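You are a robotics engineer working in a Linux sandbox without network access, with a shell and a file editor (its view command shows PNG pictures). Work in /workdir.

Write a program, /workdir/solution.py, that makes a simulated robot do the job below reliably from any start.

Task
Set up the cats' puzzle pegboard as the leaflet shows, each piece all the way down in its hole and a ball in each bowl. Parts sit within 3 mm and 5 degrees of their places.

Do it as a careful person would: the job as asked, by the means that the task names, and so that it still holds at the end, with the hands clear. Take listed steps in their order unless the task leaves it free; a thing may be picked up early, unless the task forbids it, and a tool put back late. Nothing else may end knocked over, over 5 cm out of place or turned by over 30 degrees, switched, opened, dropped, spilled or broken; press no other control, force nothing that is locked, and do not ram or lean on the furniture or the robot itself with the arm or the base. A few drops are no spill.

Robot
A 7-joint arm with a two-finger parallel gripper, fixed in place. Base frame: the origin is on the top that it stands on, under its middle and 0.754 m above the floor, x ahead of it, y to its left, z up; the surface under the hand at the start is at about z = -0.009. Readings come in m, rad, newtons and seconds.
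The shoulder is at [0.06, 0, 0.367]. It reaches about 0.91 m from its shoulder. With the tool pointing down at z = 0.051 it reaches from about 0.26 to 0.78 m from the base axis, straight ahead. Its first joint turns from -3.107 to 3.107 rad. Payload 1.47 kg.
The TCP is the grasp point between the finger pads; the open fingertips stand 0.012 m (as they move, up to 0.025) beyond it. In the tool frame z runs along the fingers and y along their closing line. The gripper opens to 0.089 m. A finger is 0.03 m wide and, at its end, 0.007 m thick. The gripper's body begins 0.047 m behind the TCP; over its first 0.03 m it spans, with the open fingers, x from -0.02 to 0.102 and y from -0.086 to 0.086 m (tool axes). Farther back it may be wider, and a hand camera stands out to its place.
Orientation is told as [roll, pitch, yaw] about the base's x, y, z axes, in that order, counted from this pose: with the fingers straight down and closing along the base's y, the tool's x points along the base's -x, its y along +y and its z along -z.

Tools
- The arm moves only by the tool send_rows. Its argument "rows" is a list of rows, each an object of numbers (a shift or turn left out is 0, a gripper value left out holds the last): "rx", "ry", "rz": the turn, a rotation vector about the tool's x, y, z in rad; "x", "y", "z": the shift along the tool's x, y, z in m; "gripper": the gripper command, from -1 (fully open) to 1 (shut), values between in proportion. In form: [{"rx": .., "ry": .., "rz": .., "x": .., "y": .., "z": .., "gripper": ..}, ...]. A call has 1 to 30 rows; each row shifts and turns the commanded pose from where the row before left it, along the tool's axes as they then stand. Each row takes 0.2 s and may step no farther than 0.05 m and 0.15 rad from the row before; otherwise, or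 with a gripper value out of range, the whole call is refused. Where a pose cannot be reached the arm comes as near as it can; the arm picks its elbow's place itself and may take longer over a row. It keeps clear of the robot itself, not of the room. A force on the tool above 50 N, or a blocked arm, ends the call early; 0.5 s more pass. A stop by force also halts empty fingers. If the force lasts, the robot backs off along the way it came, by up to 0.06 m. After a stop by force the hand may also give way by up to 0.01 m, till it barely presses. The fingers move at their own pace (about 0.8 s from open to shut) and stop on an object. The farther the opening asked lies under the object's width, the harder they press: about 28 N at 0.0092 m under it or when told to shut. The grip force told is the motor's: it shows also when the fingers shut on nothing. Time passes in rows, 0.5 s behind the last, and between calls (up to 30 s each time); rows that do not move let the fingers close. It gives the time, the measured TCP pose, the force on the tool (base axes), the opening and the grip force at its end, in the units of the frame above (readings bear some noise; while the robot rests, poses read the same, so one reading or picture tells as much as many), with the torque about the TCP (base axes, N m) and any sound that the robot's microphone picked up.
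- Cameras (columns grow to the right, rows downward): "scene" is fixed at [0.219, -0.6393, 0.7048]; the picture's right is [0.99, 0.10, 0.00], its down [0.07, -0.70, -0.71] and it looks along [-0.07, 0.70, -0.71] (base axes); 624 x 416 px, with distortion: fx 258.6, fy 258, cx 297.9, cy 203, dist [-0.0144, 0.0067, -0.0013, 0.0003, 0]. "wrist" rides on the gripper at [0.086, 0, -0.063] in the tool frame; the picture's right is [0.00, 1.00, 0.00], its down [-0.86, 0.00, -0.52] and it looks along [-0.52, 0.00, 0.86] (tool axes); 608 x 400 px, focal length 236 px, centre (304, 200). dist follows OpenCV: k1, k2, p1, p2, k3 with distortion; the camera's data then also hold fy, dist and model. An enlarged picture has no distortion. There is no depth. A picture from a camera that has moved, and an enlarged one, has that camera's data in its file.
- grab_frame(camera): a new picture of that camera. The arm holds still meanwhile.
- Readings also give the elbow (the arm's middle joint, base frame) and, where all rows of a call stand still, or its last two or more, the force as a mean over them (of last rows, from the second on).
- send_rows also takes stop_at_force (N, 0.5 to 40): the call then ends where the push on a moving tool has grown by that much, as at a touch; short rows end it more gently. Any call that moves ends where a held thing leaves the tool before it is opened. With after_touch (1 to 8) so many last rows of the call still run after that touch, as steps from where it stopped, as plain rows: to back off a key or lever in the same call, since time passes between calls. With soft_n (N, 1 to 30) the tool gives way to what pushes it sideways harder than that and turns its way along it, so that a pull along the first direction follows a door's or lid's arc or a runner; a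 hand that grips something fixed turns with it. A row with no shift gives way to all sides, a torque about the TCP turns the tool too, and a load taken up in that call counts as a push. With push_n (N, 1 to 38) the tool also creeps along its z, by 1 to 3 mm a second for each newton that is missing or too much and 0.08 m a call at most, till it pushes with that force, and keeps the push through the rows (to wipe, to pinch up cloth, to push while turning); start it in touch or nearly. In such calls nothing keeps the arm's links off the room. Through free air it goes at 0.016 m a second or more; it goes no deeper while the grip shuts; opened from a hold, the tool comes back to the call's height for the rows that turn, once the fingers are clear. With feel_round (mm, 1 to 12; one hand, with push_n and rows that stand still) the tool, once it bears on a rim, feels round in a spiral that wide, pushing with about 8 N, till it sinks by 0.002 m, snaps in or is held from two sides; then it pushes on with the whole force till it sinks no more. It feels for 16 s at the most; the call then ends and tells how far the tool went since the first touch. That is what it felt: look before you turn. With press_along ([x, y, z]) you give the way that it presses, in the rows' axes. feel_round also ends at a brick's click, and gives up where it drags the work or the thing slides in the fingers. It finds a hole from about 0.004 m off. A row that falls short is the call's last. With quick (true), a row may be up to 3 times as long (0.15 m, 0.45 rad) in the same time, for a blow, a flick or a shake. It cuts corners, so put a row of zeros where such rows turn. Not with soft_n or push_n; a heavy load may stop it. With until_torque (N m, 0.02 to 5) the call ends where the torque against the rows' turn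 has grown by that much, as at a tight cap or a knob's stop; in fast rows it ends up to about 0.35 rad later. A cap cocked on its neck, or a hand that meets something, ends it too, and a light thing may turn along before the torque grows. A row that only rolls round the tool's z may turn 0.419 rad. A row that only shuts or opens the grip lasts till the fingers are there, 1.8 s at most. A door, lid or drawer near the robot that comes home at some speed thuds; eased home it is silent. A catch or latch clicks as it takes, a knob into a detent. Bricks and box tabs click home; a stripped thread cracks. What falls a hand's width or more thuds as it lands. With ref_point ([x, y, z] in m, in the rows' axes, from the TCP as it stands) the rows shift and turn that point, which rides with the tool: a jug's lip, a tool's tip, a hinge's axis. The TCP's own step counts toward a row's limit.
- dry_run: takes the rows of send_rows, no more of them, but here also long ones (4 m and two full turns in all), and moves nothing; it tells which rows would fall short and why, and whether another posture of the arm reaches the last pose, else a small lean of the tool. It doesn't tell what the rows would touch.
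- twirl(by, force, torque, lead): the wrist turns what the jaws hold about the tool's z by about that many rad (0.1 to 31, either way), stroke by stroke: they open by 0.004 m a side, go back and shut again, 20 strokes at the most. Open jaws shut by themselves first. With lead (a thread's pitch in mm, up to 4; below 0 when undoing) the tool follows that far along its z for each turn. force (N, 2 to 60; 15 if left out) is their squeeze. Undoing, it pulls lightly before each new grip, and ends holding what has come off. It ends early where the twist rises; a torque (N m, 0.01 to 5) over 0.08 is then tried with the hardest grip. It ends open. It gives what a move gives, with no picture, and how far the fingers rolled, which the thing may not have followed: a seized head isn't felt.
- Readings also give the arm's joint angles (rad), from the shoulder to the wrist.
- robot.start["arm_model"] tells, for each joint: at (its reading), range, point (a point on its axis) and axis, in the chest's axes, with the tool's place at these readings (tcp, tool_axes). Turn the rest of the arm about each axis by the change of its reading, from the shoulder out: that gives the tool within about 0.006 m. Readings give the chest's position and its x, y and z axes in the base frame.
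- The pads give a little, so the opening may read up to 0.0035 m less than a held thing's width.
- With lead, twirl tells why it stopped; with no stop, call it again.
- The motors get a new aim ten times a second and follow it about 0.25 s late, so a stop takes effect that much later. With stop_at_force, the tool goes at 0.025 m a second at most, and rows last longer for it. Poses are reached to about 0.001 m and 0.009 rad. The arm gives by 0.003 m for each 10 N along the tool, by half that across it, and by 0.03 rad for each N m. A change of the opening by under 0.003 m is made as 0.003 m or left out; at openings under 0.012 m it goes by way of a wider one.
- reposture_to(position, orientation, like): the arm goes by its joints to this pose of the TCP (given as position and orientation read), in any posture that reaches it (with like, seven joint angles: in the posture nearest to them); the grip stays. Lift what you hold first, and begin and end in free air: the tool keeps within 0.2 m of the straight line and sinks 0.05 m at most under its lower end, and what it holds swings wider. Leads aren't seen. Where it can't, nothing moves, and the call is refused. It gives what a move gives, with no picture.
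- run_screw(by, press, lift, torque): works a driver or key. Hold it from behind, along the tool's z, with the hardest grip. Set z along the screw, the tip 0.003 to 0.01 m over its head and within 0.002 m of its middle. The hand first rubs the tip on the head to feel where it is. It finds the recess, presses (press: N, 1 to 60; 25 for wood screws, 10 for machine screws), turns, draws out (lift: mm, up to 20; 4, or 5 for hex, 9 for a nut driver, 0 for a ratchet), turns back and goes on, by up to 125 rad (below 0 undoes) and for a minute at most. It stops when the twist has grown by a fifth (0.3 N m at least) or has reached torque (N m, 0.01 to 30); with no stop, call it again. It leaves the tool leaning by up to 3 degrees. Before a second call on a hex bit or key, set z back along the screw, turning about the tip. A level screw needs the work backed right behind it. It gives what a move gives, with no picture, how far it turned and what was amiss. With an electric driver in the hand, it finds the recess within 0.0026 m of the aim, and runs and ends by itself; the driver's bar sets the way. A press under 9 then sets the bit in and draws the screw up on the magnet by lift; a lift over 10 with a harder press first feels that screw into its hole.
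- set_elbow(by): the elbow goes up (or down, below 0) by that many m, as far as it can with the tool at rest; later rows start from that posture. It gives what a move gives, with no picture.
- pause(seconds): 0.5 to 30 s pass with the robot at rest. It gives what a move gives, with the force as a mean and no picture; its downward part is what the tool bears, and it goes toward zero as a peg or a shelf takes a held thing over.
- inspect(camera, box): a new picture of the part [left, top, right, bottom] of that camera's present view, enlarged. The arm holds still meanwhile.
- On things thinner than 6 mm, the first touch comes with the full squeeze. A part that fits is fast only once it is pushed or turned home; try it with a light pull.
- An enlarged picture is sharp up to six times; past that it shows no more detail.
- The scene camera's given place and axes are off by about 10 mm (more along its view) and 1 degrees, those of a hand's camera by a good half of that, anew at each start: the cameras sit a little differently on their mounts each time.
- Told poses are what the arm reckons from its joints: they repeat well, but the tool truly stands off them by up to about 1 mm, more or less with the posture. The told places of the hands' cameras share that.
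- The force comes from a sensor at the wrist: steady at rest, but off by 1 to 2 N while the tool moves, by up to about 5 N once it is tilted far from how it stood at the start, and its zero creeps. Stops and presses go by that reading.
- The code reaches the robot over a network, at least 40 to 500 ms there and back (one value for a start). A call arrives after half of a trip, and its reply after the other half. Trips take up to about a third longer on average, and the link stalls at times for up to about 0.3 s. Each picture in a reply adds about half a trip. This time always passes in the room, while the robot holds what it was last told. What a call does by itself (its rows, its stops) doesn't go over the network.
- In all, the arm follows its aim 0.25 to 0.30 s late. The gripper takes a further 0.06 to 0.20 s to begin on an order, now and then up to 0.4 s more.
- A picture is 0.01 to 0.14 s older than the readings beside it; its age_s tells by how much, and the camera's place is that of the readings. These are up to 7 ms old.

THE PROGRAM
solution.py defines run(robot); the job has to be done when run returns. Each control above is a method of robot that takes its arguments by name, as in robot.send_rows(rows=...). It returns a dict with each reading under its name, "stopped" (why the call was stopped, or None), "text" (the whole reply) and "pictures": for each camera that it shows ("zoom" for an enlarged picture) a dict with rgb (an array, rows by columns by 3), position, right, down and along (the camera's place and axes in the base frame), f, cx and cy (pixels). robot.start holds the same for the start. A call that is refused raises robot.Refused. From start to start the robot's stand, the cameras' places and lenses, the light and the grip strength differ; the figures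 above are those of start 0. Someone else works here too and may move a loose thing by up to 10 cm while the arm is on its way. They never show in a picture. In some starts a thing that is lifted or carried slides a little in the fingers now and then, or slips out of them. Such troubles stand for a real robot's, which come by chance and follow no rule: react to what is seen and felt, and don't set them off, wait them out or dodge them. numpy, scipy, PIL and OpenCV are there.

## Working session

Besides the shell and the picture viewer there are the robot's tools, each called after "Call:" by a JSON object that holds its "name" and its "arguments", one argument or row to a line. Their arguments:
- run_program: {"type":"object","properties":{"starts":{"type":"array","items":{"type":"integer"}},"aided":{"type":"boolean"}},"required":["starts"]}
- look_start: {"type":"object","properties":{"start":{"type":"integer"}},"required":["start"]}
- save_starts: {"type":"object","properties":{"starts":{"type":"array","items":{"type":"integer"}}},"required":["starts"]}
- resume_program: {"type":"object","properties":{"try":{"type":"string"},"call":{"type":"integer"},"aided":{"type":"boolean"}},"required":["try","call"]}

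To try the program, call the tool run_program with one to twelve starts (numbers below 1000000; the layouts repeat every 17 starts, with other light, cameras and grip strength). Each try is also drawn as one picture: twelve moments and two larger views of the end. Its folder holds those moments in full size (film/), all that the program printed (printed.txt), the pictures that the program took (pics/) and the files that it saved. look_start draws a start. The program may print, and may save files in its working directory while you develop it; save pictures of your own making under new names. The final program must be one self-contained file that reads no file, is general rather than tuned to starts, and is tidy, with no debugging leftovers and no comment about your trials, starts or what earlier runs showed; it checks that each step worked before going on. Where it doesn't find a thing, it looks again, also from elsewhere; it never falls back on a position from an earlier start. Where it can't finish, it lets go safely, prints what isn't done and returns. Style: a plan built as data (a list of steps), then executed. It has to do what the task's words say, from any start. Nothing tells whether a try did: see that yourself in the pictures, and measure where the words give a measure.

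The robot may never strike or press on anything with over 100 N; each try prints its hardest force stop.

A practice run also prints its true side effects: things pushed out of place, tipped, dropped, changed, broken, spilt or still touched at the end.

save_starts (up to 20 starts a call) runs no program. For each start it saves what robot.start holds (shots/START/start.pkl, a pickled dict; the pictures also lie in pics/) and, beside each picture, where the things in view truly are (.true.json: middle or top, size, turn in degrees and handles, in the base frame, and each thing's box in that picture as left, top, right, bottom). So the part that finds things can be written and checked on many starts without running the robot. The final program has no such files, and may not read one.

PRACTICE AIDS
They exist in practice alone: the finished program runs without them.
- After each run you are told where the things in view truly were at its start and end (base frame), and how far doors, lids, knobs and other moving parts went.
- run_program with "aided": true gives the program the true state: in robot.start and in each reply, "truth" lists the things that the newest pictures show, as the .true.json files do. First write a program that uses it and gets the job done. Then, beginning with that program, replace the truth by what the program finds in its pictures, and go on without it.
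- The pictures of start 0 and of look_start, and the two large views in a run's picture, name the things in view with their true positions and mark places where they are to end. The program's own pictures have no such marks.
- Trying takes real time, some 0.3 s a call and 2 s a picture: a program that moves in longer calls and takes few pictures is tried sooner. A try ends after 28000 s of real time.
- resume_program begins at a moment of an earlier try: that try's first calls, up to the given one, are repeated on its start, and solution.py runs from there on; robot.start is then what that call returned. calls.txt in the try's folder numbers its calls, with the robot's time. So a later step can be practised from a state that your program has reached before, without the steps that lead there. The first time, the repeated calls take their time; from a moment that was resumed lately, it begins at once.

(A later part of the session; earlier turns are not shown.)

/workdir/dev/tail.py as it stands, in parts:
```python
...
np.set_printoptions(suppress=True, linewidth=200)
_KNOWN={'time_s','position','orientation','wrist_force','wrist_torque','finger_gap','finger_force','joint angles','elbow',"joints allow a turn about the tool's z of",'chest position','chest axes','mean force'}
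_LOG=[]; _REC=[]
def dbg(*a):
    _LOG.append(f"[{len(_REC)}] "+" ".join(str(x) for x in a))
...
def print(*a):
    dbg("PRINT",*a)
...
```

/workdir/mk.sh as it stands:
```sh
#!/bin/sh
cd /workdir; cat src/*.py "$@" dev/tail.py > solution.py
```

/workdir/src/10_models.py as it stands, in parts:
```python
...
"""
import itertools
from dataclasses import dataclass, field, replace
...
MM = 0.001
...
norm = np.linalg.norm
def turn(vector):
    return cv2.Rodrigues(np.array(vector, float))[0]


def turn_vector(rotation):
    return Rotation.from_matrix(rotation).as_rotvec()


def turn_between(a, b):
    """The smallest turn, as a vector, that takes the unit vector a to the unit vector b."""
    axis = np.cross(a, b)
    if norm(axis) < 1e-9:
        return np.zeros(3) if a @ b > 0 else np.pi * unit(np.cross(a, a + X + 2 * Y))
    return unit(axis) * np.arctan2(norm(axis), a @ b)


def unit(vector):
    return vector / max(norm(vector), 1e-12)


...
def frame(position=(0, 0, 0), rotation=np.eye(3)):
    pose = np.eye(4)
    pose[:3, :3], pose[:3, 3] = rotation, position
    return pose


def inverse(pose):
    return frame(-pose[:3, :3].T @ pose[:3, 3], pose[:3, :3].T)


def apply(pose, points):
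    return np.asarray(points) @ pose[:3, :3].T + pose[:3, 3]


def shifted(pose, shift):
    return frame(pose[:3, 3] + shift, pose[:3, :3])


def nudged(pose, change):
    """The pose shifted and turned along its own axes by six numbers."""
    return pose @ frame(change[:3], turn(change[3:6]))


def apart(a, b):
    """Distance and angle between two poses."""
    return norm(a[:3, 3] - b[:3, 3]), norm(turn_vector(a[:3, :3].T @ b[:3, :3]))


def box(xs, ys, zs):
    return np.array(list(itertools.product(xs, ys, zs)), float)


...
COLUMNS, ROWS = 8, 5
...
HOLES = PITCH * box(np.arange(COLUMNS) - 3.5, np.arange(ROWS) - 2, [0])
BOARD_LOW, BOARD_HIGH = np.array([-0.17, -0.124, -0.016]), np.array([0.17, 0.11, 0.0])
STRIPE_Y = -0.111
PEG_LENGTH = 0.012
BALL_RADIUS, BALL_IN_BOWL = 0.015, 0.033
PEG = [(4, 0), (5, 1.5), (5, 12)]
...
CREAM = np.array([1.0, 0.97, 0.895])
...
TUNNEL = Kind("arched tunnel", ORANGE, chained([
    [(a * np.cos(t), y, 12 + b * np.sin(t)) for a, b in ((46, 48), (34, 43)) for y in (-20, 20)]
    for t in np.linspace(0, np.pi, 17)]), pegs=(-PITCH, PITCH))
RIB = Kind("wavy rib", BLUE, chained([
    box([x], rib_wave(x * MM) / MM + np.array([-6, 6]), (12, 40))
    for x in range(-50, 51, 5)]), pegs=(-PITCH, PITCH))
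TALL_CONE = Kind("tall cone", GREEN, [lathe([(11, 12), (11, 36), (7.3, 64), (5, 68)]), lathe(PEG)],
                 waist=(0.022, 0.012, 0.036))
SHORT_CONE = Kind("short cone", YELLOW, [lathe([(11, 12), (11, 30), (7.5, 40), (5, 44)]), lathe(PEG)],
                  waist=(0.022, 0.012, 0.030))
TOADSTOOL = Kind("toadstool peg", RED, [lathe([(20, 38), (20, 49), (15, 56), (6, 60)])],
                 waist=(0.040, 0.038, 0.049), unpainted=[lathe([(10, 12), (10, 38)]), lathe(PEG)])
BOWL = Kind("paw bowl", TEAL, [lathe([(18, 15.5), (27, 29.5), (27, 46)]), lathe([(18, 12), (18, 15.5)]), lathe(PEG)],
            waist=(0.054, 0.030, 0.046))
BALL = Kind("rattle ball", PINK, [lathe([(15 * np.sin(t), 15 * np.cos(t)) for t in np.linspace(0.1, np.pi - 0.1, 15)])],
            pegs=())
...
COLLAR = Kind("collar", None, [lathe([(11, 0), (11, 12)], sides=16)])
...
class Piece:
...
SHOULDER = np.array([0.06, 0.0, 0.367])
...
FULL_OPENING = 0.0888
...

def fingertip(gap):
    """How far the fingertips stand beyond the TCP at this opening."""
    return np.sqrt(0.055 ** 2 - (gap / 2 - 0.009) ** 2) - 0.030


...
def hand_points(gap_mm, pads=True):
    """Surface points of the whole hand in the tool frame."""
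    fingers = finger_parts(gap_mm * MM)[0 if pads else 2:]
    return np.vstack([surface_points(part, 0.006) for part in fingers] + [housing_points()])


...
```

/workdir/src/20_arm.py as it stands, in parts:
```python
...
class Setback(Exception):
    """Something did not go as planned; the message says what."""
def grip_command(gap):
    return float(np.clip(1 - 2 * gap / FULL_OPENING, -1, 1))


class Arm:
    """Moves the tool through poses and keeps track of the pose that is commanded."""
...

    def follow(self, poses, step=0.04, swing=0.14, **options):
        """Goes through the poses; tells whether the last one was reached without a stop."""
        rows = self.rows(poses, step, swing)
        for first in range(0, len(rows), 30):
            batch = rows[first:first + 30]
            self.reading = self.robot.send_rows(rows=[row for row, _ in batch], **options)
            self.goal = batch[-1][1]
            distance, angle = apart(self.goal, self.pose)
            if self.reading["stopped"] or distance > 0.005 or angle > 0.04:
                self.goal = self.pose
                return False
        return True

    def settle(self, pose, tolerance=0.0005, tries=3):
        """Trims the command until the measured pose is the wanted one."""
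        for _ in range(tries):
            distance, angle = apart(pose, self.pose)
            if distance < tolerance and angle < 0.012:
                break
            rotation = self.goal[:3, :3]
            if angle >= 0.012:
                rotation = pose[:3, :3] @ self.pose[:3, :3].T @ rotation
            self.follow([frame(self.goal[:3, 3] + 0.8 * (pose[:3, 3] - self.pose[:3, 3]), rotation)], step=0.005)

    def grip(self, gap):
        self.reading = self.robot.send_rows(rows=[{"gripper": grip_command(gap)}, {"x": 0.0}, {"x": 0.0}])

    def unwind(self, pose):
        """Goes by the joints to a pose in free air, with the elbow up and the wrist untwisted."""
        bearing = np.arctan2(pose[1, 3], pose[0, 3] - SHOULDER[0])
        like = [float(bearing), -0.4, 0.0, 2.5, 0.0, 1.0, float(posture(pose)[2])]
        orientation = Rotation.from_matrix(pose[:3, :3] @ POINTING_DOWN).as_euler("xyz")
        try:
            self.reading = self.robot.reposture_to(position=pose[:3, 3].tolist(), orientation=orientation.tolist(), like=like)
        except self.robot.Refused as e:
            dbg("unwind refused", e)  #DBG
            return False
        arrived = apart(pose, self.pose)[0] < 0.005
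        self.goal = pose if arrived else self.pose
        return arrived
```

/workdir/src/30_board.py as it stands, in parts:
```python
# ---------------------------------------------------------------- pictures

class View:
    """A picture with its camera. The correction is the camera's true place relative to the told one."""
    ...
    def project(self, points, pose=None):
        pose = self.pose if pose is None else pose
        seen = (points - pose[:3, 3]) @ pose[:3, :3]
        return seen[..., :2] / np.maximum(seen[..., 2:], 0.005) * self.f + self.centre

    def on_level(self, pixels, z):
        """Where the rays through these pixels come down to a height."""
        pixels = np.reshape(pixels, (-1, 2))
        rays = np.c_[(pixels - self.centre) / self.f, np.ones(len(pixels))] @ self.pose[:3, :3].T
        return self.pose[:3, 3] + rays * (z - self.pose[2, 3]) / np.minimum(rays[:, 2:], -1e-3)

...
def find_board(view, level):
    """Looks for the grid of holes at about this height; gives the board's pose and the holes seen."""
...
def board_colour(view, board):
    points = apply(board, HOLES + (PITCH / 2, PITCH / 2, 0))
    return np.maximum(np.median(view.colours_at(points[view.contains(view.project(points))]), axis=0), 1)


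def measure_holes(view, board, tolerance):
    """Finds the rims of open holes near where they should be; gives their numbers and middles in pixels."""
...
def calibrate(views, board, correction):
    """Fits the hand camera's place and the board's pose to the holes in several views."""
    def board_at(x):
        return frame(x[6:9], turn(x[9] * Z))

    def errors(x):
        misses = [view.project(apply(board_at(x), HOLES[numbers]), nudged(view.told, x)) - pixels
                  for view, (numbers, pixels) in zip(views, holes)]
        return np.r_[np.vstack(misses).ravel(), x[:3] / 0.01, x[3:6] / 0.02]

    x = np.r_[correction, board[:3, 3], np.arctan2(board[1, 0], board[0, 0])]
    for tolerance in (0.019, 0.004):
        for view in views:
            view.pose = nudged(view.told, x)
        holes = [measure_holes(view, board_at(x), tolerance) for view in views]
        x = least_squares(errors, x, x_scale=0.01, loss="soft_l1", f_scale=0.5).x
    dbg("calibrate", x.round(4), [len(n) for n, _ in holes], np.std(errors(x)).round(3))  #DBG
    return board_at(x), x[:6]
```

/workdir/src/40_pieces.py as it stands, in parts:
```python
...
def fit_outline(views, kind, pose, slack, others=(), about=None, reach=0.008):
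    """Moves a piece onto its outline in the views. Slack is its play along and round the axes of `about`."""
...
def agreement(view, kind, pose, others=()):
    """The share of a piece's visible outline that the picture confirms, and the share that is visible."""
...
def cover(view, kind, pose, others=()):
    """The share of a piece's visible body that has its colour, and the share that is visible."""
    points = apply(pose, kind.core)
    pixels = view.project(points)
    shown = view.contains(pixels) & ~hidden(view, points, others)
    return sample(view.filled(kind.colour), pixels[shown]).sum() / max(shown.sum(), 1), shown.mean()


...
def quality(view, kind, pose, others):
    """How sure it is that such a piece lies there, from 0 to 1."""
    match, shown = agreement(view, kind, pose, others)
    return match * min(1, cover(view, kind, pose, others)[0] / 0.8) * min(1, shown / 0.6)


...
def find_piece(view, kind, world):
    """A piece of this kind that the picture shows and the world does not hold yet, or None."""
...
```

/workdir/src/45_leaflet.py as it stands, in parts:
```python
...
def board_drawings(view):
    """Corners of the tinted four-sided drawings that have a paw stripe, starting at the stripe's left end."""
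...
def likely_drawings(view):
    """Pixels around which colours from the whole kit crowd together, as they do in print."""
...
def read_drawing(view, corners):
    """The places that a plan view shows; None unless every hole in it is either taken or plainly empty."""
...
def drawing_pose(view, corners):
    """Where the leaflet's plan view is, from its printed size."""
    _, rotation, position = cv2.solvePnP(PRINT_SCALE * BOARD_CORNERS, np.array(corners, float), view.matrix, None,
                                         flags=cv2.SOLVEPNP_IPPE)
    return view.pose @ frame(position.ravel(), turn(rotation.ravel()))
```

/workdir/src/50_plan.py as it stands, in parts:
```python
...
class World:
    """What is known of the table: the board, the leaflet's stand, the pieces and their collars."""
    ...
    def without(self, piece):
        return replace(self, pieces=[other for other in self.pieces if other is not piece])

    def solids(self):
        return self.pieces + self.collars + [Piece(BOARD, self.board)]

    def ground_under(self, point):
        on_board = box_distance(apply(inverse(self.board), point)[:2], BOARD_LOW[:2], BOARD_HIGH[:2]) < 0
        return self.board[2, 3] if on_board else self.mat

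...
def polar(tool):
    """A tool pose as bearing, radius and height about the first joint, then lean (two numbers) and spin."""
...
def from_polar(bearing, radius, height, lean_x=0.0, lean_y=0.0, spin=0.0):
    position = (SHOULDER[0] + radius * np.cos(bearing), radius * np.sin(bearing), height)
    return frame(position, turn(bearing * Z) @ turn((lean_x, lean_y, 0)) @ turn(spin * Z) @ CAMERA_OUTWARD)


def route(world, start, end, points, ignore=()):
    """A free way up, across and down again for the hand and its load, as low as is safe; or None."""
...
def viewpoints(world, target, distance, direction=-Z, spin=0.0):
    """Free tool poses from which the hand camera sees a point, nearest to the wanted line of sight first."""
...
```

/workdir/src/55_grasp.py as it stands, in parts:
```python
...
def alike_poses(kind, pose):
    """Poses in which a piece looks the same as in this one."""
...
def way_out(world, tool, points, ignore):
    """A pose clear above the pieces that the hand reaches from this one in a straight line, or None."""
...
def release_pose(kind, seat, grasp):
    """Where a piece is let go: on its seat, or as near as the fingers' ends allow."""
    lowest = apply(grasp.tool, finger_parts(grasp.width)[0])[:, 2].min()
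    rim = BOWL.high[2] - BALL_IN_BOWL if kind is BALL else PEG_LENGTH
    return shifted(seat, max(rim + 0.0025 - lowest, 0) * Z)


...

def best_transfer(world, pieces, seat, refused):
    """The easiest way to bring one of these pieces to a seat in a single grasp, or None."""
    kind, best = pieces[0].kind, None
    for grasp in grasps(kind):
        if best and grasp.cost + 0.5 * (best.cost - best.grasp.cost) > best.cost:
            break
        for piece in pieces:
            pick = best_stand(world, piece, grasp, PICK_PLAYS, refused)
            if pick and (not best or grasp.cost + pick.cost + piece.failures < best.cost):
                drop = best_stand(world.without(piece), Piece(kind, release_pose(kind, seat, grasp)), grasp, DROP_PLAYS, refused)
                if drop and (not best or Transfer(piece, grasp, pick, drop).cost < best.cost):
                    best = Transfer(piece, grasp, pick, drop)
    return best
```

```bash
cd /workdir && python - <<'E'
p='/workdir/src/20_arm.py'; s=open(p).read()
a=s.index("    def follow("); b=s.index("    def unwind")
s=s[:a]+'''    def follow(self, poses, step=0.04, swing=0.14, **options):
        """Goes through the poses; tells whether the last one was reached without a stop."""
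        rows = self.rows(poses, step, swing)
        for first in range(0, len(rows), 30):
            batch = rows[first:first + 30]
            self.reading = self.robot.send_rows(rows=[row for row, _ in batch], **options)
            self.goal = batch[-1][1]
            distance, angle = apart(self.goal, self.pose)
            if self.reading["stopped"] or distance > 0.002 or angle > 0.02:
                self.goal = self.pose
            if self.reading["stopped"] or distance > 0.005 or angle > 0.04:
                dbg("short", round(distance * 1000, 1), round(angle, 3), self.reading["stopped"])  #DBG
                return False
        return True

    def settle(self, pose, point=(0, 0, 0), tolerance=0.0004):
        """Trims the command until a point of the tool stands where this pose puts it."""
        for _ in range(4):
            miss = apply(pose, point) - apply(self.pose, point)
            twist = turn_vector(pose[:3, :3] @ self.pose[:3, :3].T)
            twist *= norm(twist) > 0.011
            if norm(miss * (1, 1, 0.3)) < tolerance and not twist.any():
                break
            rotation = turn(0.8 * twist) @ self.goal[:3, :3]
            self.follow([frame(apply(self.goal, point) + 0.8 * miss - rotation @ point, rotation)], step=0.005)

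    def grip(self, gap):
        self.reading = self.robot.send_rows(rows=[{"gripper": grip_command(gap)}] + [{"x": 0.0}] * 3)

    def raise_elbow(self):
        try:
            self.reading = self.robot.set_elbow(by=0.2)
        except self.robot.Refused:
            return
        self.goal = self.pose

'''+s[b:]
open(p,'w').write(s)
E
cat > src/60_job.py <<'E'
# ---------------------------------------------------------------- looking around

class Lookout:
    """Moves the hand through free air and keeps the world up to date from its camera."""

    def __init__(self, robot):
        self.robot = robot
        self.arm = Arm(robot)
        self.world = None
        self.correction = np.zeros(6)
        self.white = None
        self.stock = Counter()

    def view(self):
        picture = self.robot.grab_frame(camera="wrist")["pictures"]["wrist"]
        return View(picture, self.correction, self.arm.pose, self.arm.gap, self.white)

    def zoom(self, view, pixels, border):
        """An enlarged picture of the part of the present view that holds these pixels."""
        size = np.array(view.shape[::-1])
        low, high = np.clip((pixels.min(axis=0) - border, pixels.max(axis=0) + border), 0, size)
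        extent = size * max(((high - low) / size).max(), 0.2)
        corner = np.clip((low + high - extent) / 2, 0, size - extent)
        reply = self.robot.inspect(camera="wrist", box=np.r_[corner, corner + extent].round().astype(int).tolist())
        return View(reply["pictures"]["zoom"], self.correction, self.arm.pose, self.arm.gap, self.white)

    def can_follow(self, way):
        if self.arm.can_follow(way):
            return True
        self.arm.raise_elbow()
        return self.arm.can_follow(way)

    def travel(self, pose):
        """Takes the empty hand to a pose by a free way; tells whether it got there."""
        way = route(self.world, self.arm.goal, pose, hand_points(round(self.arm.gap / MM)))
        return way is not None and self.can_follow(way) and self.arm.follow(way)

    def look(self, target, distance, direction=-Z, spin=0.0):
        """A picture of a point from about this distance and direction, or None where the arm gets none."""
        for pose in itertools.islice(viewpoints(self.world, target, distance, direction, spin), 12):
            if self.travel(pose):
                if self.arm.gap < FULL_OPENING - 0.005:
                    self.arm.grip(FULL_OPENING)
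                return self.view()
        dbg("no view", target, distance)  #DBG
        return None

    def rise(self, bearing):
        """Brings the hand high above the table, with the wrist untwisted."""
        self.arm.follow([shifted(self.arm.goal, max(0.40 - self.arm.goal[2, 3], 0) * Z)])
        return any(self.arm.unwind(from_polar(bearing, radius, 0.38)) for radius in (0.33, 0.40, 0.47))

    def locate_board(self):
        """Finds the board with the hand camera, beginning where the scene camera shows it."""
        hint, _ = find_board(View(self.robot.start["pictures"]["scene"]), ROUGH_LEVEL)
        targets = [from_polar(bearing, radius, ROUGH_LEVEL) for radius in (0.3, 0.5) for bearing in (0, -0.8, 0.8, -1.6, 1.6)]
        for target in targets if hint is None else [hint] + targets:
            self.world = World(frame(target[:3, 3]))
            self.rise(bearing_of(target[:3, 3]))
            for spin in (0.0, 0.7, -0.7):
                view = self.look(self.world.board[:3, 3], 0.38, spin=spin)
                board, holes = (None, 0) if view is None else find_board(view, ROUGH_LEVEL)
                if board is None:
                    break
                self.world.board = board
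                if holes > len(HOLES) - ROWS:
                    self.white = board_colour(view, board) / CREAM
                    return
        raise Setback("the pegboard was not found")

    def read_leaflet(self):
        """Looks round the board for the leaflet; gives the places that its plan view shows."""
        for spin, side in itertools.product((0.0, 0.8, -0.8), (0, 0.6, -0.6, 1.6, -1.6, np.pi)):
            outward = self.world.board[:3, :3] @ turn(side * Z) @ Y
            view = self.look(self.world.board[:3, 3] + 0.27 * outward + 0.04 * Z, 0.4, unit(0.45 * outward - Z), spin)
            for pixel in [] if view is None else likely_drawings(view):
                near = self.zoom(view, pixel[None], (130, 85))
                for rough in itertools.islice(board_drawings(near), 3):
                    close = self.zoom(view, view.project(near.on_level(rough, self.world.mat)), 10)
                    for corners in board_drawings(close):
                        places = read_drawing(close, corners)
                        if places:
                            self.world.leaflet = drawing_pose(close, corners)
                            dbg("leaflet", (inverse(self.world.board) @ self.world.leaflet)[:3, 2:].T.round(3).tolist(), len(places))  #DBG
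                            self.stock = Counter(place.kind for place in places)
                            return places
        raise Setback("the leaflet could not be read")

    def survey(self):
        """Calibrates the hand camera on the board's holes and notes the pieces beside the board."""
        world = self.world
        bearing = bearing_of(world.board[:3, 3])
        views = []
        for distance, spin, slant in ((0.26, -0.8, 0.3), (0.24, -1.9, 0.45), (0.2, -1.5, 0), (0.2, 0, 0.45), (0.2, 1.5, 0), (0.24, 1.9, 0.45)):
            view = self.look(world.board[:3, 3], distance, turn((bearing + spin) * Z) @ turn(slant * Y) @ -Z, spin)
            if view is not None:
                views.append(view)
                world.board, self.correction = calibrate(views, world.board, self.correction)
        if len(views) < 3:
            raise Setback("the pegboard could not be seen from enough sides")
        beside = [view for side in (-1, 1) if (view := self.look(apply(world.board, 0.27 * side * X), 0.28))]
        world.board, self.correction = calibrate(views + beside, world.board, self.correction)
        for view in beside:
            self.take_in(view)

    def missing(self):
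        return self.stock - Counter(piece.kind for piece in self.world.pieces)

    def take_in(self, view, carried=None):
        """Forgets the pieces that a picture shows to be gone, and notes those that it shows anew."""
        world = self.world
        for piece in list(world.pieces):
            coloured, shown = cover(view, piece.kind, piece.pose, world.without(piece).solids())
            if piece is not carried and shown > 0.6 and coloured < 0.35:
                dbg("gone", piece.kind.name, piece.pose[:3, 3].round(3), coloured, shown)  #DBG
                world.pieces.remove(piece)
        for kind in self.missing():
            while self.missing()[kind] and (piece := find_piece(view, kind, world)):
                world.pieces.append(piece)
                if piece.is_upright and world.ground_under(piece.middle) == world.mat:
                    world.collars += [Piece(COLLAR, piece.pose @ frame(x * X)) for x in kind.pegs]

    def search(self, first=None):
        """Looks over the board and all round it until no piece is missing."""
        spots = apply(self.world.board, [(0.27, 0, 0), (0, 0, 0), (-0.27, 0, 0)])
        spots = sorted(spots, key=lambda spot: norm(spot - self.arm.pose[:3, 3]))
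        spots += list(apply(self.world.board, box((0.4, 0, -0.4), (-0.22, 0.12), [0])))
        for spot in spots if first is None else [first, first] + spots:
            if self.missing():
                view = self.look(spot, 0.26, spin=-np.copysign(0.7, polar(self.arm.pose)[5]))
                if view is not None:
                    self.take_in(view)

    def measure(self, piece, view):
        """Refits a resting piece in a close view; tells whether it is still about where it was."""
        others = self.world.without(piece).solids()
        slack = (0.005, 0.005, 0, 0, 0, 0.1 * (piece.kind.is_long or not piece.is_upright))
        pose = fit_outline([view], piece.kind, piece.pose, slack, others, reach=0.005)
        sure = quality(view, piece.kind, pose, others)
        distance, angle = apart(pose, piece.pose)
        dbg("measure", piece.kind.name, round(sure, 2), ((pose - piece.pose)[:2, 3] / MM).round(1), round(angle, 3))  #DBG
        if sure > 0.45:
            piece.pose = pose
        elif piece in self.world.pieces:
            self.world.pieces.remove(piece)
        return sure > 0.45 and distance < 0.005 and angle < 0.08


# ---------------------------------------------------------------- handling the pieces

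HOVER, POISE = 0.014, 0.003
# Where a peg is tried, relative to where the pictures put its hole.
PROBES = [np.zeros(3)] * 3 + [r * turn(k * np.pi / 3 * Z) @ X for r in (0.0014, 0.0027) for k in (0, 3, 1, 4, 2, 5)]


class Handler:
    """Takes a piece to a seat."""

    def __init__(self, lookout):
        self.lookout, self.arm = lookout, lookout.arm
        self.piece = self.grasp = self.held = None

    @property
    def world(self):
        return self.lookout.world

    def choose(self, pieces, seat):
        """The easiest transfer that the arm confirms it can make, or None."""
        refused = []
        for _ in range(25):
            transfer = best_transfer(self.world, pieces, seat, refused)
            if transfer is None:
                break
            pick, drop = transfer.pick, transfer.drop
            there = route(self.world, self.arm.goal, pick.above, hand_points(round(pick.opening / MM)))
            across = carrying_way(self.world, transfer)
            if there is None or not self.lookout.can_follow(there + [pick.tool], pick.opening):
                refused.append(pick.tool)
            elif across is None or not self.lookout.can_follow(there + [pick.tool] + across + [drop.tool], drop.opening):
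                refused.append(drop.tool)
            else:
                dbg("transfer", transfer.piece.kind.name, "cost", np.round([transfer.grasp.cost, pick.cost, drop.cost], 2), "pick", polar(pick.tool).round(2), "drop", polar(drop.tool).round(2))  #DBG
                return transfer
            dbg("refused", there is None, across is None)  #DBG
        return None

    def pick(self, transfer):
        piece, stand = transfer.piece, transfer.pick
        on_piece = inverse(piece.pose) @ stand.tool
        if self.arm.gap > stand.opening:
            self.arm.grip(stand.opening)
        if not self.lookout.travel(stand.above):
            raise Setback("the hand did not get above it")
        if abs(self.arm.gap - stand.opening) > 0.0015:
            self.arm.grip(stand.opening)
        view = self.lookout.view()
        if not self.lookout.measure(piece, view):
            raise Setback("it is not where it was seen")
        self.lookout.take_in(view, piece)
        if self.lookout.missing():
            dbg("missing", self.lookout.missing())  #DBG
        tool = piece.pose @ on_piece
        if not self.arm.follow([shifted(stand.above, (tool - stand.tool)[:3, 3]), tool], step=0.005, stop_at_force=7):
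            raise Setback("the fingers met something on their way to it")
        self.arm.settle(tool, tolerance=0.0008)
        self.arm.grip(transfer.grasp.width - 0.012)
        dbg("gripped", self.arm.gap, round(transfer.grasp.width, 4), self.arm.reading["finger_force"], self.arm.force, (apply(inverse(self.arm.pose), tool[:3, 3]) / MM).round(1))  #DBG
        self.piece, self.grasp = piece, transfer.grasp
        off = inverse(self.arm.pose) @ tool
        self.held = frame(off[:3, 3] * (1, 0, 1), turn(turn_vector(off[:3, :3]) * Y)) @ inverse(self.grasp.tool)
        self.check_hold()

    def check_hold(self):
        self.piece.pose = self.arm.pose @ self.held
        if abs(self.arm.gap - self.grasp.width) > 0.0055:
            raise Setback("it is not in the fingers")

    def move(self, poses, **options):
        """Moves with the piece; tells whether the last pose was reached."""
        reached = self.arm.follow(poses, **options)
        self.check_hold()
        return reached

    def carry(self, transfer):
        way = carrying_way(self.world, transfer)
        lifted = shifted(self.arm.goal, (PEG_LENGTH + 0.004) * Z)
        if way is None or not (self.move([lifted], step=0.004) and self.move(way, step=0.025, swing=0.11)):
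            raise Setback("it could not be carried over")

    def sight(self, seat, touching=False):
        """Measures the piece in the fingers and the holes around it; gives the seat as seen from here."""
        kind, tool = self.piece.kind, self.arm.pose
        view = self.lookout.view()
        board = board_as_seen(view, self.world.board)
        close = self.lookout.zoom(view, view.project(apply(self.piece.pose, kind.corners)), 25)
        expected = tool @ self.held
        if touching:
            expected = shifted(expected, (board[2, 3] - expected[2, 3]) * Z)
        twist = 0.1 if kind is RIB else 0.01 * kind.is_long
        firm = fit_outline([close], kind, expected, (0.002, 0.001, 0.0001, 0.003, 0.004, twist), about=expected, reach=0.004)
        loose = fit_outline([close], kind, expected, (0.005, 0.001, 0.0001 if touching else 0.005, 0.003, 0.2, twist),
                            about=expected, reach=0.01)
        distance, angle = apart(firm, loose)
        matches = [agreement(close, kind, pose)[0] for pose in (firm, loose)]
        slid = (distance > 0.002 or angle > 0.05) and matches[1] > matches[0] - 0.03
        dbg("sight board", (((board @ inverse(self.world.board) @ seat) - seat)[:3, 3] / MM).round(1), *[f"| {((inverse(tool @ self.held) @ p)[:3, 3] / MM).round(1)} {np.degrees(turn_vector((inverse(expected) @ p)[:3, :3])).round(1)} {m:.2f}" for p, m in zip((firm, loose), matches)], "SLID" * bool(slid))  #DBG
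        if max(matches) > 0.3:
            self.held = inverse(tool) @ (loose if slid else firm)
        self.check_hold()
        return board @ inverse(self.world.board) @ seat

    def aim(self, seat):
        """The tool pose that stands the held piece on its seat with the least turning."""
        now = self.arm.pose @ self.held
        if self.piece.kind.is_long:
            rotation = min(alike_poses(self.piece.kind, seat), key=lambda pose: apart(pose, now)[1])[:3, :3]
        else:
            rotation = turn(turn_between(now[:3, 2], Z)) @ now[:3, :3]
        return frame(seat[:3, 3], rotation) @ inverse(self.held)

    def insert(self, seat):
        """Eases the peg down. Where it meets the rim, looks again and tries anew, then a little to the sides."""
        seen = self.sight(seat)
        for attempt, probe in enumerate(PROBES):
            home = self.aim(seen)
            home = shifted(home, (home @ self.held)[:3, :3] @ probe)
            short = release_pose(self.piece.kind, frame(), replace(self.grasp, tool=inverse(self.held)))[2, 3]
            poised = shifted(home, (PEG_LENGTH + POISE) * Z)
            self.move([poised], step=0.005, stop_at_force=6)
            self.arm.settle(poised, self.held[:3, 3])
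            dbg("poised", ((self.arm.pose @ self.held - poised @ self.held)[:3, 3] / MM).round(1), np.degrees(turn_vector(self.arm.pose[:3, :3] @ poised[:3, :3].T)).round(1))  #DBG
            left = PEG_LENGTH + POISE - short
            for force in (4, 9, 16):
                self.move([shifted(self.arm.goal, -(left + force * 0.0004 * (short == 0)) * Z)], step=MM, stop_at_force=force)
                left = self.piece.pose[2, 3] - seen[2, 3] - short
                dbg("pushed", force, "left", round(left / MM, 1), "short", round(short / MM, 1), ((self.piece.pose - seen)[:2, 3] / MM).round(1), self.arm.force)  #DBG
                if left < 0.0012:
                    return
                if left + short > PEG_LENGTH - 0.003:
                    break
            else:
                return
            if attempt < 2 or attempt % 4 == 0:
                seen = self.sight(seat, touching=True)
            self.move([shifted(self.arm.goal, (POISE + MM) * Z)], step=0.004)
        raise Setback("its peg did not find the hole")

    def lower_ball(self, transfer):
        self.move([transfer.drop.tool], step=0.003, stop_at_force=4)
        if apart(self.arm.pose, transfer.drop.tool)[0] > 0.008:
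            raise Setback("it did not get down to its bowl")

    def let_go(self, opening=None):
        """Opens a little and draws the hand away."""
        self.arm.grip(self.arm.gap + 0.008 if opening is None else opening)
        points = hand_points(round(self.arm.gap / MM))
        above = way_out(self.world, self.arm.goal, points, [self.piece])
        self.piece = self.grasp = self.held = None
        self.arm.follow([self.arm.goal @ frame(-0.07 * Z) if above is None else above], step=0.012)

    def set_down(self):
        """Lowers whatever the fingers hold until it rests, and lets go."""
        if self.piece is not None and self.arm.gap > self.grasp.width - 0.009:
            height = apply(self.arm.pose, hand_points(round(self.arm.gap / MM)))[:, 2].min() - self.world.mat
            self.arm.follow([shifted(self.arm.goal, -height * Z)], step=0.003, stop_at_force=4)
        if self.piece in self.world.pieces:
            self.world.pieces.remove(self.piece)
        self.let_go(None if self.grasp is None else max(self.arm.gap, self.grasp.width) + 0.008)

    def bring(self, transfer, seat):
        self.pick(transfer)
        self.carry(transfer)
        if transfer.piece.kind is BALL:
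            self.lower_ball(transfer)
        else:
            self.insert(seat)
        self.let_go(transfer.drop.opening)
        transfer.piece.pose = seat


# ---------------------------------------------------------------- the job

@dataclass
class Step:
    title: str
    places: list


def build_plan(places):
    """The leaflet's steps in their order, each with the places that it fills."""
    stages = [("tunnel and ribs", (TUNNEL, RIB)), ("cones", (TALL_CONE, SHORT_CONE)),
              ("toadstool and bowls", (TOADSTOOL, BOWL)), ("balls", (BALL,))]
    return [Step(title, [place for kind in kinds for place in places if place.kind is kind]) for title, kinds in stages]


class Job:
    def __init__(self, robot):
        self.lookout = Lookout(robot)
        self.handler = Handler(self.lookout)
        self.places = []

    @property
    def world(self):
        return self.lookout.world

    def prepare(self):
        self.lookout.locate_board()
        self.places = self.lookout.read_leaflet()
        self.lookout.survey()

    def occupant(self, place):
        """The piece that sits in a place, or None."""
        seat = self.world.board @ place.pose
        for piece in self.world.pieces:
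            off = inverse(seat) @ piece.pose
            if piece.kind is place.kind is BALL and norm(off[:3, 3]) < 0.012:
                return piece
            if (piece.kind is place.kind and norm(off[:3, 3]) < 0.003 and piece.is_upright
                    and (not piece.kind.is_long or abs(off[0, 0]) > 0.99)):
                return piece
        return None

    def loose(self, kind):
        placed = [self.occupant(place) for place in self.places]
        return [piece for piece in self.world.pieces if piece.kind is kind and piece not in placed]

    def check(self, piece, place):
        """Looks whether a piece sits all the way down in its place, and notes where it is if not."""
        view = self.lookout.view()
        others = self.world.without(piece).solids()
        seat = board_as_seen(view, self.world.board) @ place.pose
        slack = (0.004, 0.004, 0.001, 0, 0, 0) if piece.kind is BALL else (0.0001, 0.0001, 0.005, 0, 0, 0)
        pose = fit_outline([view], piece.kind, seat, slack, others)
        sure = quality(view, piece.kind, pose, others)
        dbg("check", str(place), ((pose - seat)[:3, 3] / MM).round(1), round(sure, 2), np.round(cover(view, piece.kind, pose, others), 2))  #DBG
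        self.lookout.take_in(view)

    def fill(self, place):
        """One attempt to get a piece into its place."""
        self.lookout.search()
        if self.occupant(place):
            return
        pieces, seat = self.loose(place.kind), self.world.board @ place.pose
        if not pieces:
            raise Setback("no such piece was found")
        transfer = self.handler.choose(pieces, seat)
        if transfer is None:
            raise Setback("no grasp reaches both a piece and its place")
        try:
            self.handler.bring(transfer, seat)
        except Setback:
            transfer.piece.failures += 1
            self.handler.set_down()
            raise
        self.check(transfer.piece, place)

    def carry_out(self, step):
        for _ in range(2):
            for place in step.places:
                if not self.occupant(place):
                    try:
                        self.fill(place)
                    except Setback as setback:
                        print(f"{place}: {setback}")


def run(robot):
    job = Job(robot)
    try:
        job.prepare()
        for step in build_plan(job.places):
            job.carry_out(step)
        job.lookout.look(job.world.board[:3, 3], 0.3)
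    except Setback as setback:
        print(f"Stopped: {setback}")
    print("Not done:", [str(place) for place in job.places if not job.occupant(place)])
E
cat >> src/55_grasp.py <<'E'
def carrying_way(world, transfer):
    """The way of a piece from just out of its collar to just over its seat, or None."""
    grasp = transfer.grasp
    points = np.vstack([hand_points(round(grasp.width / MM)), apply(inverse(grasp.tool), transfer.piece.kind.points)])
    start, end = shifted(transfer.pick.tool, 0.018 * Z), shifted(transfer.drop.tool, (PEG_LENGTH + HOVER) * Z)
    way = route(world.without(transfer.piece), start, end, points)
    return way and [start] + way


E
cat >> src/30_board.py <<'E'
def board_as_seen(view, board):
    """The board's pose as it appears from this posture, which takes out the arm's own small errors."""
    numbers, pixels = measure_holes(view, board, 0.005)

    def errors(x):
        misses = view.project(apply(nudged(board, x), HOLES[numbers])) - pixels
        return np.r_[misses.ravel() / 0.3, x / (0.001, 0.001, 0.0005, 0.002, 0.002, 0.004)]

    dbg("holes", len(numbers)) if len(numbers) < 5 else 0  #DBG
    return nudged(board, least_squares(errors, np.zeros(6), x_scale=0.001, loss="soft_l1").x) if len(numbers) > 2 else board


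E
python - <<'E'
p='/workdir/src/10_models.py'; s=open(p).read()
s=s.replace('''def fingertip(gap)''','''def bearing_of(point):
    return np.arctan2(point[1], point[0] - SHOULDER[0])


def fingertip(gap)''').replace("STRIPE_Y = -0.111\n","STRIPE_Y = -0.111\nROUGH_LEVEL = 0.018\n")
open(p,'w').write(s)
p='/workdir/src/60_job.py'; s=open(p).read()
s=s.replace('''    def can_follow(self, way):
        if self.arm.can_follow(way):
            return True
        self.arm.raise_elbow()
        return self.arm.can_follow(way)''','''    def can_follow(self, way, gap=None):
        if self.arm.can_follow(way, gap):
            return True
        self.arm.raise_elbow()
        return self.arm.can_follow(way, gap)''')
open(p,'w').write(s)
p='/workdir/src/30_board.py'; s=open(p).read()
s=s.replace('''    dbg("calibrate"''','''    for view in views:
        view.pose = nudged(view.told, x)
    dbg("calibrate"''')
open(p,'w').write(s)
E
./mk.sh; python -c "import solution"
```

```text
(no output)
```

Call:
{"name": "run_program", "arguments": {
  "starts": [6],
  "aided": true
}}

```text
start 6: the program ran to its end; ended at 0 s after 0 calls; force stops 0; side effects: none; picture: runs/009_start6/film.png
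truly, at the start (base frame, m): wavy rib middle [0.477, 0.042, 0.02], turned -123.0 degrees; wavy rib middle [0.169, -0.425, 0.02], turned -123.0 degrees; short cone middle [0.035, -0.265, 0.022], turned -123.0 degrees; short cone middle [0.002, -0.315, 0.022], turned -123.0 degrees; short cone middle [-0.031, -0.365, 0.022], turned -123.0 degrees; paw bowl middle [0.39, 0.037, 0.023], turned -123.0 degrees; paw bowl middle [0.395, 0.126, 0.023], turned -123.0 degrees; paw bowl middle [0.474, 0.164, 0.023], turned -123.0 degrees; arched tunnel middle [0.115, -0.389, 0.03], turned -123.0 degrees; tall cone middle [0.088, -0.3, 0.034], turned -123.0 degrees; tall cone middle [0.055, -0.35, 0.034], turned -123.0 degrees; tall cone middle [0.022, -0.4, 0.034], turned -123.0 degrees; toadstool peg middle [0.326, 0.076, 0.03], turned -123.0 degrees; rattle ball middle [0.292, 0.134, 0.016], turned -123.0 degrees; rattle ball middle [0.327, 0.186, 0.016], turned -123.0 degrees; rattle ball middle [0.361, 0.238, 0.016], turned -123.0 degrees
truly, at the end (base frame, m): wavy rib middle [0.477, 0.042, 0.02], turned -123.0 degrees; wavy rib middle [0.169, -0.425, 0.02], turned -123.0 degrees; short cone middle [0.035, -0.265, 0.022], turned -123.0 degrees; short cone middle [0.002, -0.315, 0.022], turned -123.0 degrees; short cone middle [-0.031, -0.365, 0.022], turned -123.0 degrees; paw bowl middle [0.39, 0.037, 0.023], turned -123.0 degrees; paw bowl middle [0.395, 0.126, 0.023], turned -123.0 degrees; paw bowl middle [0.474, 0.164, 0.023], turned -123.0 degrees; arched tunnel middle [0.115, -0.389, 0.03], turned -123.0 degrees; tall cone middle [0.088, -0.3, 0.034], turned -123.0 degrees; tall cone middle [0.055, -0.35, 0.034], turned -123.0 degrees; tall cone middle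 [0.022, -0.4, 0.034], turned -123.0 degrees; toadstool peg middle [0.326, 0.076, 0.03], turned -123.0 degrees; rattle ball middle [0.292, 0.134, 0.016], turned -123.0 degrees; rattle ball middle [0.327, 0.186, 0.016], turned -123.0 degrees; rattle ball middle [0.361, 0.238, 0.016], turned -123.0 degrees
CRASH
```

```bash
cd /workdir && tail -4 runs/009_start6/log.txt; sed -i 's/^import itertools$/import itertools\nfrom collections import Counter/' src/10_models.py; ./mk.sh; python -m pyflakes solution.py 2>&1 | head -3
cat > dev/lint.py <<'E'
import ast,builtins,sys
src=open(sys.argv[1] if len(sys.argv)>1 else '/workdir/solution.py').read(); t=ast.parse(src)
D=set(dir(builtins)); U={}; A=set(); F=[]
for n in ast.walk(t):
    if isinstance(n,ast.Name): (U.setdefault(n.id,n.lineno) if isinstance(n.ctx,ast.Load) else D.add(n.id))
    elif isinstance(n,(ast.FunctionDef,ast.ClassDef)): D.add(n.name); F.append(n.name)
    elif isinstance(n,ast.arg): D.add(n.arg)
    elif isinstance(n,ast.alias): D.add((n.asname or n.name).split('.')[0])
    elif isinstance(n,ast.ExceptHandler) and n.name: D.add(n.name)
    elif isinstance(n,ast.Attribute): A.add(n.attr)
print('undefined',{k:v for k,v in U.items() if k not in D},'unused',[d for d in D-set(dir(builtins)) if d not in U and d not in A and not d.startswith('_') and d!='run'])
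E
python dev/lint.py
```

```text
                 ^^^^^^^
NameError: name 'Counter' is not defined

[0] real 0 cpu 0
python3.13: No module named pyflakes
undefined {} unused []
```

Call:
{"name": "run_program", "arguments": {
  "starts": [6],
  "aided": true
}}

```text
start 6: the program ran to its end; ended at 1103 s after 705 calls; force stops 0; side effects: none; picture: runs/010_start6/film.png
truly, at the start (base frame, m): wavy rib middle [0.477, 0.042, 0.02], turned -123.0 degrees; wavy rib middle [0.169, -0.425, 0.02], turned -123.0 degrees; short cone middle [0.035, -0.265, 0.022], turned -123.0 degrees; short cone middle [0.002, -0.315, 0.022], turned -123.0 degrees; short cone middle [-0.031, -0.365, 0.022], turned -123.0 degrees; paw bowl middle [0.39, 0.037, 0.023], turned -123.0 degrees; paw bowl middle [0.395, 0.126, 0.023], turned -123.0 degrees; paw bowl middle [0.474, 0.164, 0.023], turned -123.0 degrees; arched tunnel middle [0.115, -0.389, 0.03], turned -123.0 degrees; tall cone middle [0.088, -0.3, 0.034], turned -123.0 degrees; tall cone middle [0.055, -0.35, 0.034], turned -123.0 degrees; tall cone middle [0.022, -0.4, 0.034], turned -123.0 degrees; toadstool peg middle [0.326, 0.076, 0.03], turned -123.0 degrees; rattle ball middle [0.292, 0.134, 0.016], turned -123.0 degrees; rattle ball middle [0.327, 0.186, 0.016], turned -123.0 degrees; rattle ball middle [0.361, 0.238, 0.016], turned -123.0 degrees
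truly, at the end (base frame, m): wavy rib middle [0.228, -0.009, 0.024], turned -123.0 degrees; wavy rib middle [0.251, -0.119, 0.024], turned -33.0 degrees; short cone middle [0.206, -0.186, 0.026], turned -94.0 degrees; short cone middle [0.242, -0.151, 0.027], turned -176.0 degrees; short cone middle [0.255, -0.213, 0.027], turned 161.0 degrees; paw bowl middle [0.384, -0.063, 0.027], turned -141.0 degrees; paw bowl middle [0.317, -0.019, 0.027], turned -149.0 degrees; paw bowl middle [0.339, -0.13, 0.027], turned -156.0 degrees; arched tunnel middle [0.115, -0.389, 0.03], turned -123.0 degrees; tall cone middle [0.273, -0.23, 0.038], turned -71.0 degrees; tall cone middle [0.229, -0.297, 0.038], turned -108.0 degrees; tall cone middle [0.218, -0.242, 0.038], turned -84.0 degrees; toadstool peg middle [0.273, -0.086, 0.034], turned -87.0 degrees; rattle ball middle [0.339, -0.13, 0.035], turned 153.0 degrees; rattle ball middle [0.317, -0.019, 0.035], turned -135.0 degrees; rattle ball middle [0.384, -0.063, 0.035], turned 62.0 degrees
[387] PRINT short cone at column 5, row 4: its peg did not find the hole
[505] PRINT short cone at column 8, row 3: its peg did not find the hole
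[541] PRINT short cone at column 8, row 3: no grasp reaches both a piece and its place
[705] PRINT Not done: ['arched tunnel at column 7, row 1', 'short cone at column 5, row 4', 'short cone at column 8, row 3']
```

```bash
cd /workdir && cut -c1-210 runs/010_start6/log.txt | head -150
```

```text
[11] arched tunnel [0.96 0.88 0.5  0.42 0.42]
[11] wavy rib [0.29 0.23 0.22 0.17 0.17]
[11] tall cone [0.24 0.18 0.   0.   0.  ]
[11] short cone [0. 0. 0. 0. 0.]
[11] toadstool peg [0.36 0.23 0.01 0.   0.  ]
[11] paw bowl [0.32 0.31 0.14 0.12 0.  ]
[11] rattle ball [0.46 0.45 0.05 0.04 0.  ]
[11] arched tunnel [0.94 0.88 0.48 0.47 0.47]
[11] wavy rib [0.25 0.24 0.24 0.19 0.12]
[11] tall cone [0.2  0.19 0.   0.   0.  ]
[11] short cone [0. 0. 0. 0. 0.]
[11] toadstool peg [0.32 0.23 0.04 0.01 0.01]
[11] paw bowl [0.37 0.34 0.17 0.13 0.04]
[11] rattle ball [0.51 0.47 0.05 0.04 0.02]
[11] arched tunnel [1. 1. 1. 1. 1.]
[11] wavy rib [0. 0. 0. 0. 0.]
[11] tall cone [0. 0. 0. 0. 0.]
[11] short cone [0. 0. 0. 0. 0.]
[11] toadstool peg [0.01 0.01 0.01 0.01 0.01]
[11] paw bowl [0. 0. 0. 0. 0.]
[11] rattle ball [0.05 0.02 0.   0.   0.  ]
[11] arched tunnel [0.95 0.87 0.49 0.48 0.48]
[11] wavy rib [0.25 0.24 0.24 0.18 0.14]
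[11] tall cone [0.21 0.2  0.   0.   0.  ]
[11] short cone [0. 0. 0. 0. 0.]
[11] toadstool peg [0.31 0.23 0.04 0.01 0.01]
[11] paw bowl [0.37 0.36 0.16 0.13 0.04]
[11] rattle ball [0.52 0.49 0.05 0.04 0.03]
[11] arched tunnel [1. 1. 1. 1. 1.]
[11] wavy rib [0. 0. 0. 0. 0.]
[11] tall cone [0. 0. 0. 0. 0.]
[11] short cone [0. 0. 0. 0. 0.]
[11] toadstool peg [0.01 0.   0.   0.   0.  ]
[11] paw bowl [0. 0. 0. 0. 0.]
[11] rattle ball [0.04 0.01 0.   0.   0.  ]
[12] arched tunnel [0.95 0.88 0.49 0.44 0.44]
[12] wavy rib [0.29 0.23 0.23 0.17 0.13]
[12] tall cone [0.23 0.18 0.   0.   0.  ]
[12] short cone [0. 0. 0. 0. 0.]
[12] toadstool peg [0.35 0.22 0.02 0.01 0.  ]
[12] paw bowl [0.33 0.31 0.16 0.13 0.01]
[12] rattle ball [0.48 0.45 0.05 0.04 0.  ]
[12] arched tunnel [1. 1. 1. 1. 1.]
[12] wavy rib [0. 0. 0. 0. 0.]
[12] tall cone [0. 0. 0. 0. 0.]
[12] short cone [0. 0. 0. 0. 0.]
[12] toadstool peg [0.01 0.01 0.01 0.01 0.01]
[12] paw bowl [0. 0. 0. 0. 0.]
[12] rattle ball [0.06 0.05 0.04 0.03 0.03]
[12] arched tunnel [0.94 0.88 0.48 0.47 0.47]
[12] wavy rib [0.25 0.25 0.24 0.19 0.12]
[12] tall cone [0.2  0.19 0.   0.   0.  ]
[12] short cone [0. 0. 0. 0. 0.]
[12] toadstool peg [0.32 0.22 0.04 0.01 0.01]
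[12] paw bowl [0.37 0.33 0.17 0.13 0.04]
[12] rattle ball [0.51 0.47 0.05 0.04 0.02]
[12] arched tunnel [1. 1. 1. 1. 1.]
[12] wavy rib [0. 0. 0. 0. 0.]
[12] tall cone [0. 0. 0. 0. 0.]
[12] short cone [0. 0. 0. 0. 0.]
[12] toadstool peg [0.01 0.01 0.01 0.01 0.01]
[12] paw bowl [0. 0. 0. 0. 0.]
[12] rattle ball [0.05 0.03 0.03 0.02 0.02]
[12] arched tunnel [0.95 0.87 0.49 0.48 0.48]
[12] wavy rib [0.25 0.24 0.24 0.18 0.14]
[12] tall cone [0.21 0.2  0.   0.   0.  ]
[12] short cone [0. 0. 0. 0. 0.]
[12] toadstool peg [0.31 0.22 0.04 0.01 0.01]
[12] paw bowl [0.37 0.35 0.17 0.13 0.04]
[12] rattle ball [0.52 0.48 0.05 0.03 0.03]
[12] arched tunnel [1. 1. 1. 1. 1.]
[12] wavy rib [0. 0. 0. 0. 0.]
[12] tall cone [0. 0. 0. 0. 0.]
[12] short cone [0. 0. 0. 0. 0.]
[12] toadstool peg [0.01 0.01 0.01 0.   0.  ]
[12] paw bowl [0. 0. 0. 0. 0.]
[12] rattle ball [0.04 0.01 0.   0.   0.  ]
[13] arched tunnel [1. 1. 1. 1. 1.]
[13] wavy rib [0. 0. 0. 0. 0.]
[13] tall cone [0. 0. 0. 0. 0.]
[13] short cone [0. 0. 0. 0. 0.]
[13] toadstool peg [0.01 0.01 0.01 0.01 0.01]
[13] paw bowl [0. 0. 0. 0. 0.]
[13] rattle ball [0.21 0.14 0.08 0.06 0.05]
[13] arched tunnel [1. 1. 1. 1. 1.]
[13] wavy rib [0. 0. 0. 0. 0.]
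[13] tall cone [0. 0. 0. 0. 0.]
[13] short cone [0. 0. 0. 0. 0.]
[13] toadstool peg [0.01 0.01 0.01 0.01 0.01]
[13] paw bowl [0. 0. 0. 0. 0.]
[13] rattle ball [0.19 0.19 0.07 0.07 0.06]
[13] arched tunnel [0.94 0.5  0.25 0.23 0.06]
[13] wavy rib [1.   1.   0.62 0.59 0.59]
[13] tall cone [0.72 0.72 0.7  0.   0.  ]
[13] short cone [0.89 0.88 0.85 0.   0.  ]
[13] toadstool peg [0.98 0.   0.   0.   0.  ]
[13] paw bowl [0.99 0.92 0.91 0.32 0.31]
[13] rattle ball [0.99 0.93 0.92 0.02 0.  ]
[13] leaflet [[-0.005, -0.877, 0.481], [0.121, 0.264, 0.03]] 16
[16] calibrate [ 0.      0.     -0.     -0.0073  0.003   0.0002  0.241  -0.1289  0.0044 -2.1606] [38] 0.059
[19] calibrate [-0.0015 -0.0067 -0.0069 -0.0069 -0.0009  0.003   0.2408 -0.1382  0.0077 -2.1641] [38, 37] 0.117
[22] calibrate [ 0.0011 -0.0009 -0.0139 -0.0064  0.0019 -0.0016  0.24   -0.1349  0.0166 -2.1589] [38, 37, 33] 0.137
[25] calibrate [-0.0002 -0.0019 -0.0136 -0.0056  0.0052 -0.0068  0.2398 -0.1361  0.016  -2.1535] [38, 37, 33, 40] 0.208
[28] calibrate [-0.0004 -0.0023 -0.0138 -0.0069  0.0043 -0.0008  0.24   -0.1363  0.0161 -2.1596] [38, 37, 33, 40, 36] 0.251
[31] calibrate [-0.0004 -0.0023 -0.014  -0.007   0.0041 -0.0014  0.24   -0.1363  0.0162 -2.159 ] [38, 37, 33, 40, 36, 37] 0.237
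[37] calibrate [-0.0004 -0.0024 -0.014  -0.0074  0.0046 -0.0056  0.24   -0.1363  0.0162 -2.1548] [38, 37, 33, 40, 36, 37, 35, 19] 0.224
[37] found wavy rib 0.91 [-0.2802  0.0997 -0.016 ] [0. 0. 1.]
[37] found toadstool peg 1.0 [-0.2249 -0.0452 -0.016 ] [0. 0. 1.]
[37] found paw bowl 0.88 [-0.3039 -0.0155 -0.016 ] [0. 0. 1.]
[37] found paw bowl 1.0 [-0.2279  0.0296 -0.016 ] [0. 0. 1.]
[37] found paw bowl 0.79 [-0.3795  0.0291 -0.016 ] [0. 0. 1.]
[37] found rattle ball 1.0 [-0.255  -0.1057 -0.    ] [0. 0. 1.]
[37] found rattle ball 0.9 [-0.317 -0.106 -0.   ] [0. 0. 1.]
[37] found rattle ball 0.94 [-0.3794 -0.106  -0.    ] [0. 0. 1.]
[37] found arched tunnel 0.87 [ 0.2802  0.0346 -0.016 ] [0. 0. 1.]
[37] found wavy rib 0.93 [ 0.2803  0.0994 -0.016 ] [0. 0. 1.]
[37] found tall cone 1.0 [ 0.2203 -0.0374 -0.016 ] [0. 0. 1.]
[37] found tall cone 1.0 [ 0.2803 -0.0371 -0.016 ] [0. 0. 1.]
[37] found tall cone 1.0 [ 0.34   -0.0373 -0.016 ] [0. 0. 1.]
[37] found short cone 0.84 [ 0.2205 -0.0994 -0.016 ] [0. 0. 1.]
[37] found short cone 0.91 [ 0.28   -0.0993 -0.016 ] [0. 0. 1.]
[37] found short cone 0.94 [ 0.3396 -0.0995 -0.016 ] [0. 0. 1.]
[38] refused False True
[39] refused False True
[40] refused False True
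[41] refused False True
[42] refused False True
[43] refused False True
[44] refused False True
[45] refused False True
[46] refused False True
[47] refused False True
[48] refused False True
[49] refused False True
[50] refused False True
[51] refused False True
[52] refused False True
[53] refused False True
[54] refused False True
[55] refused False True
[56] refused False True
[57] refused False True
[58] refused False True
[59] refused False True
[60] refused False True
[61] refused False True
[62] refused False True
[62] PRINT arched tunnel at column 7, row 1: no grasp reaches both a piece and its place
[64] transfer wavy rib cost [0.08 0.02 0.01] pick [ 0.1   0.42  0.04 -0.15  0.08  1.07] drop [-0.05  0.17  0.05 -0.16  0.06  1.23]
[68] measure wavy rib 0.94 [-0.6  1.1] 0.002
```

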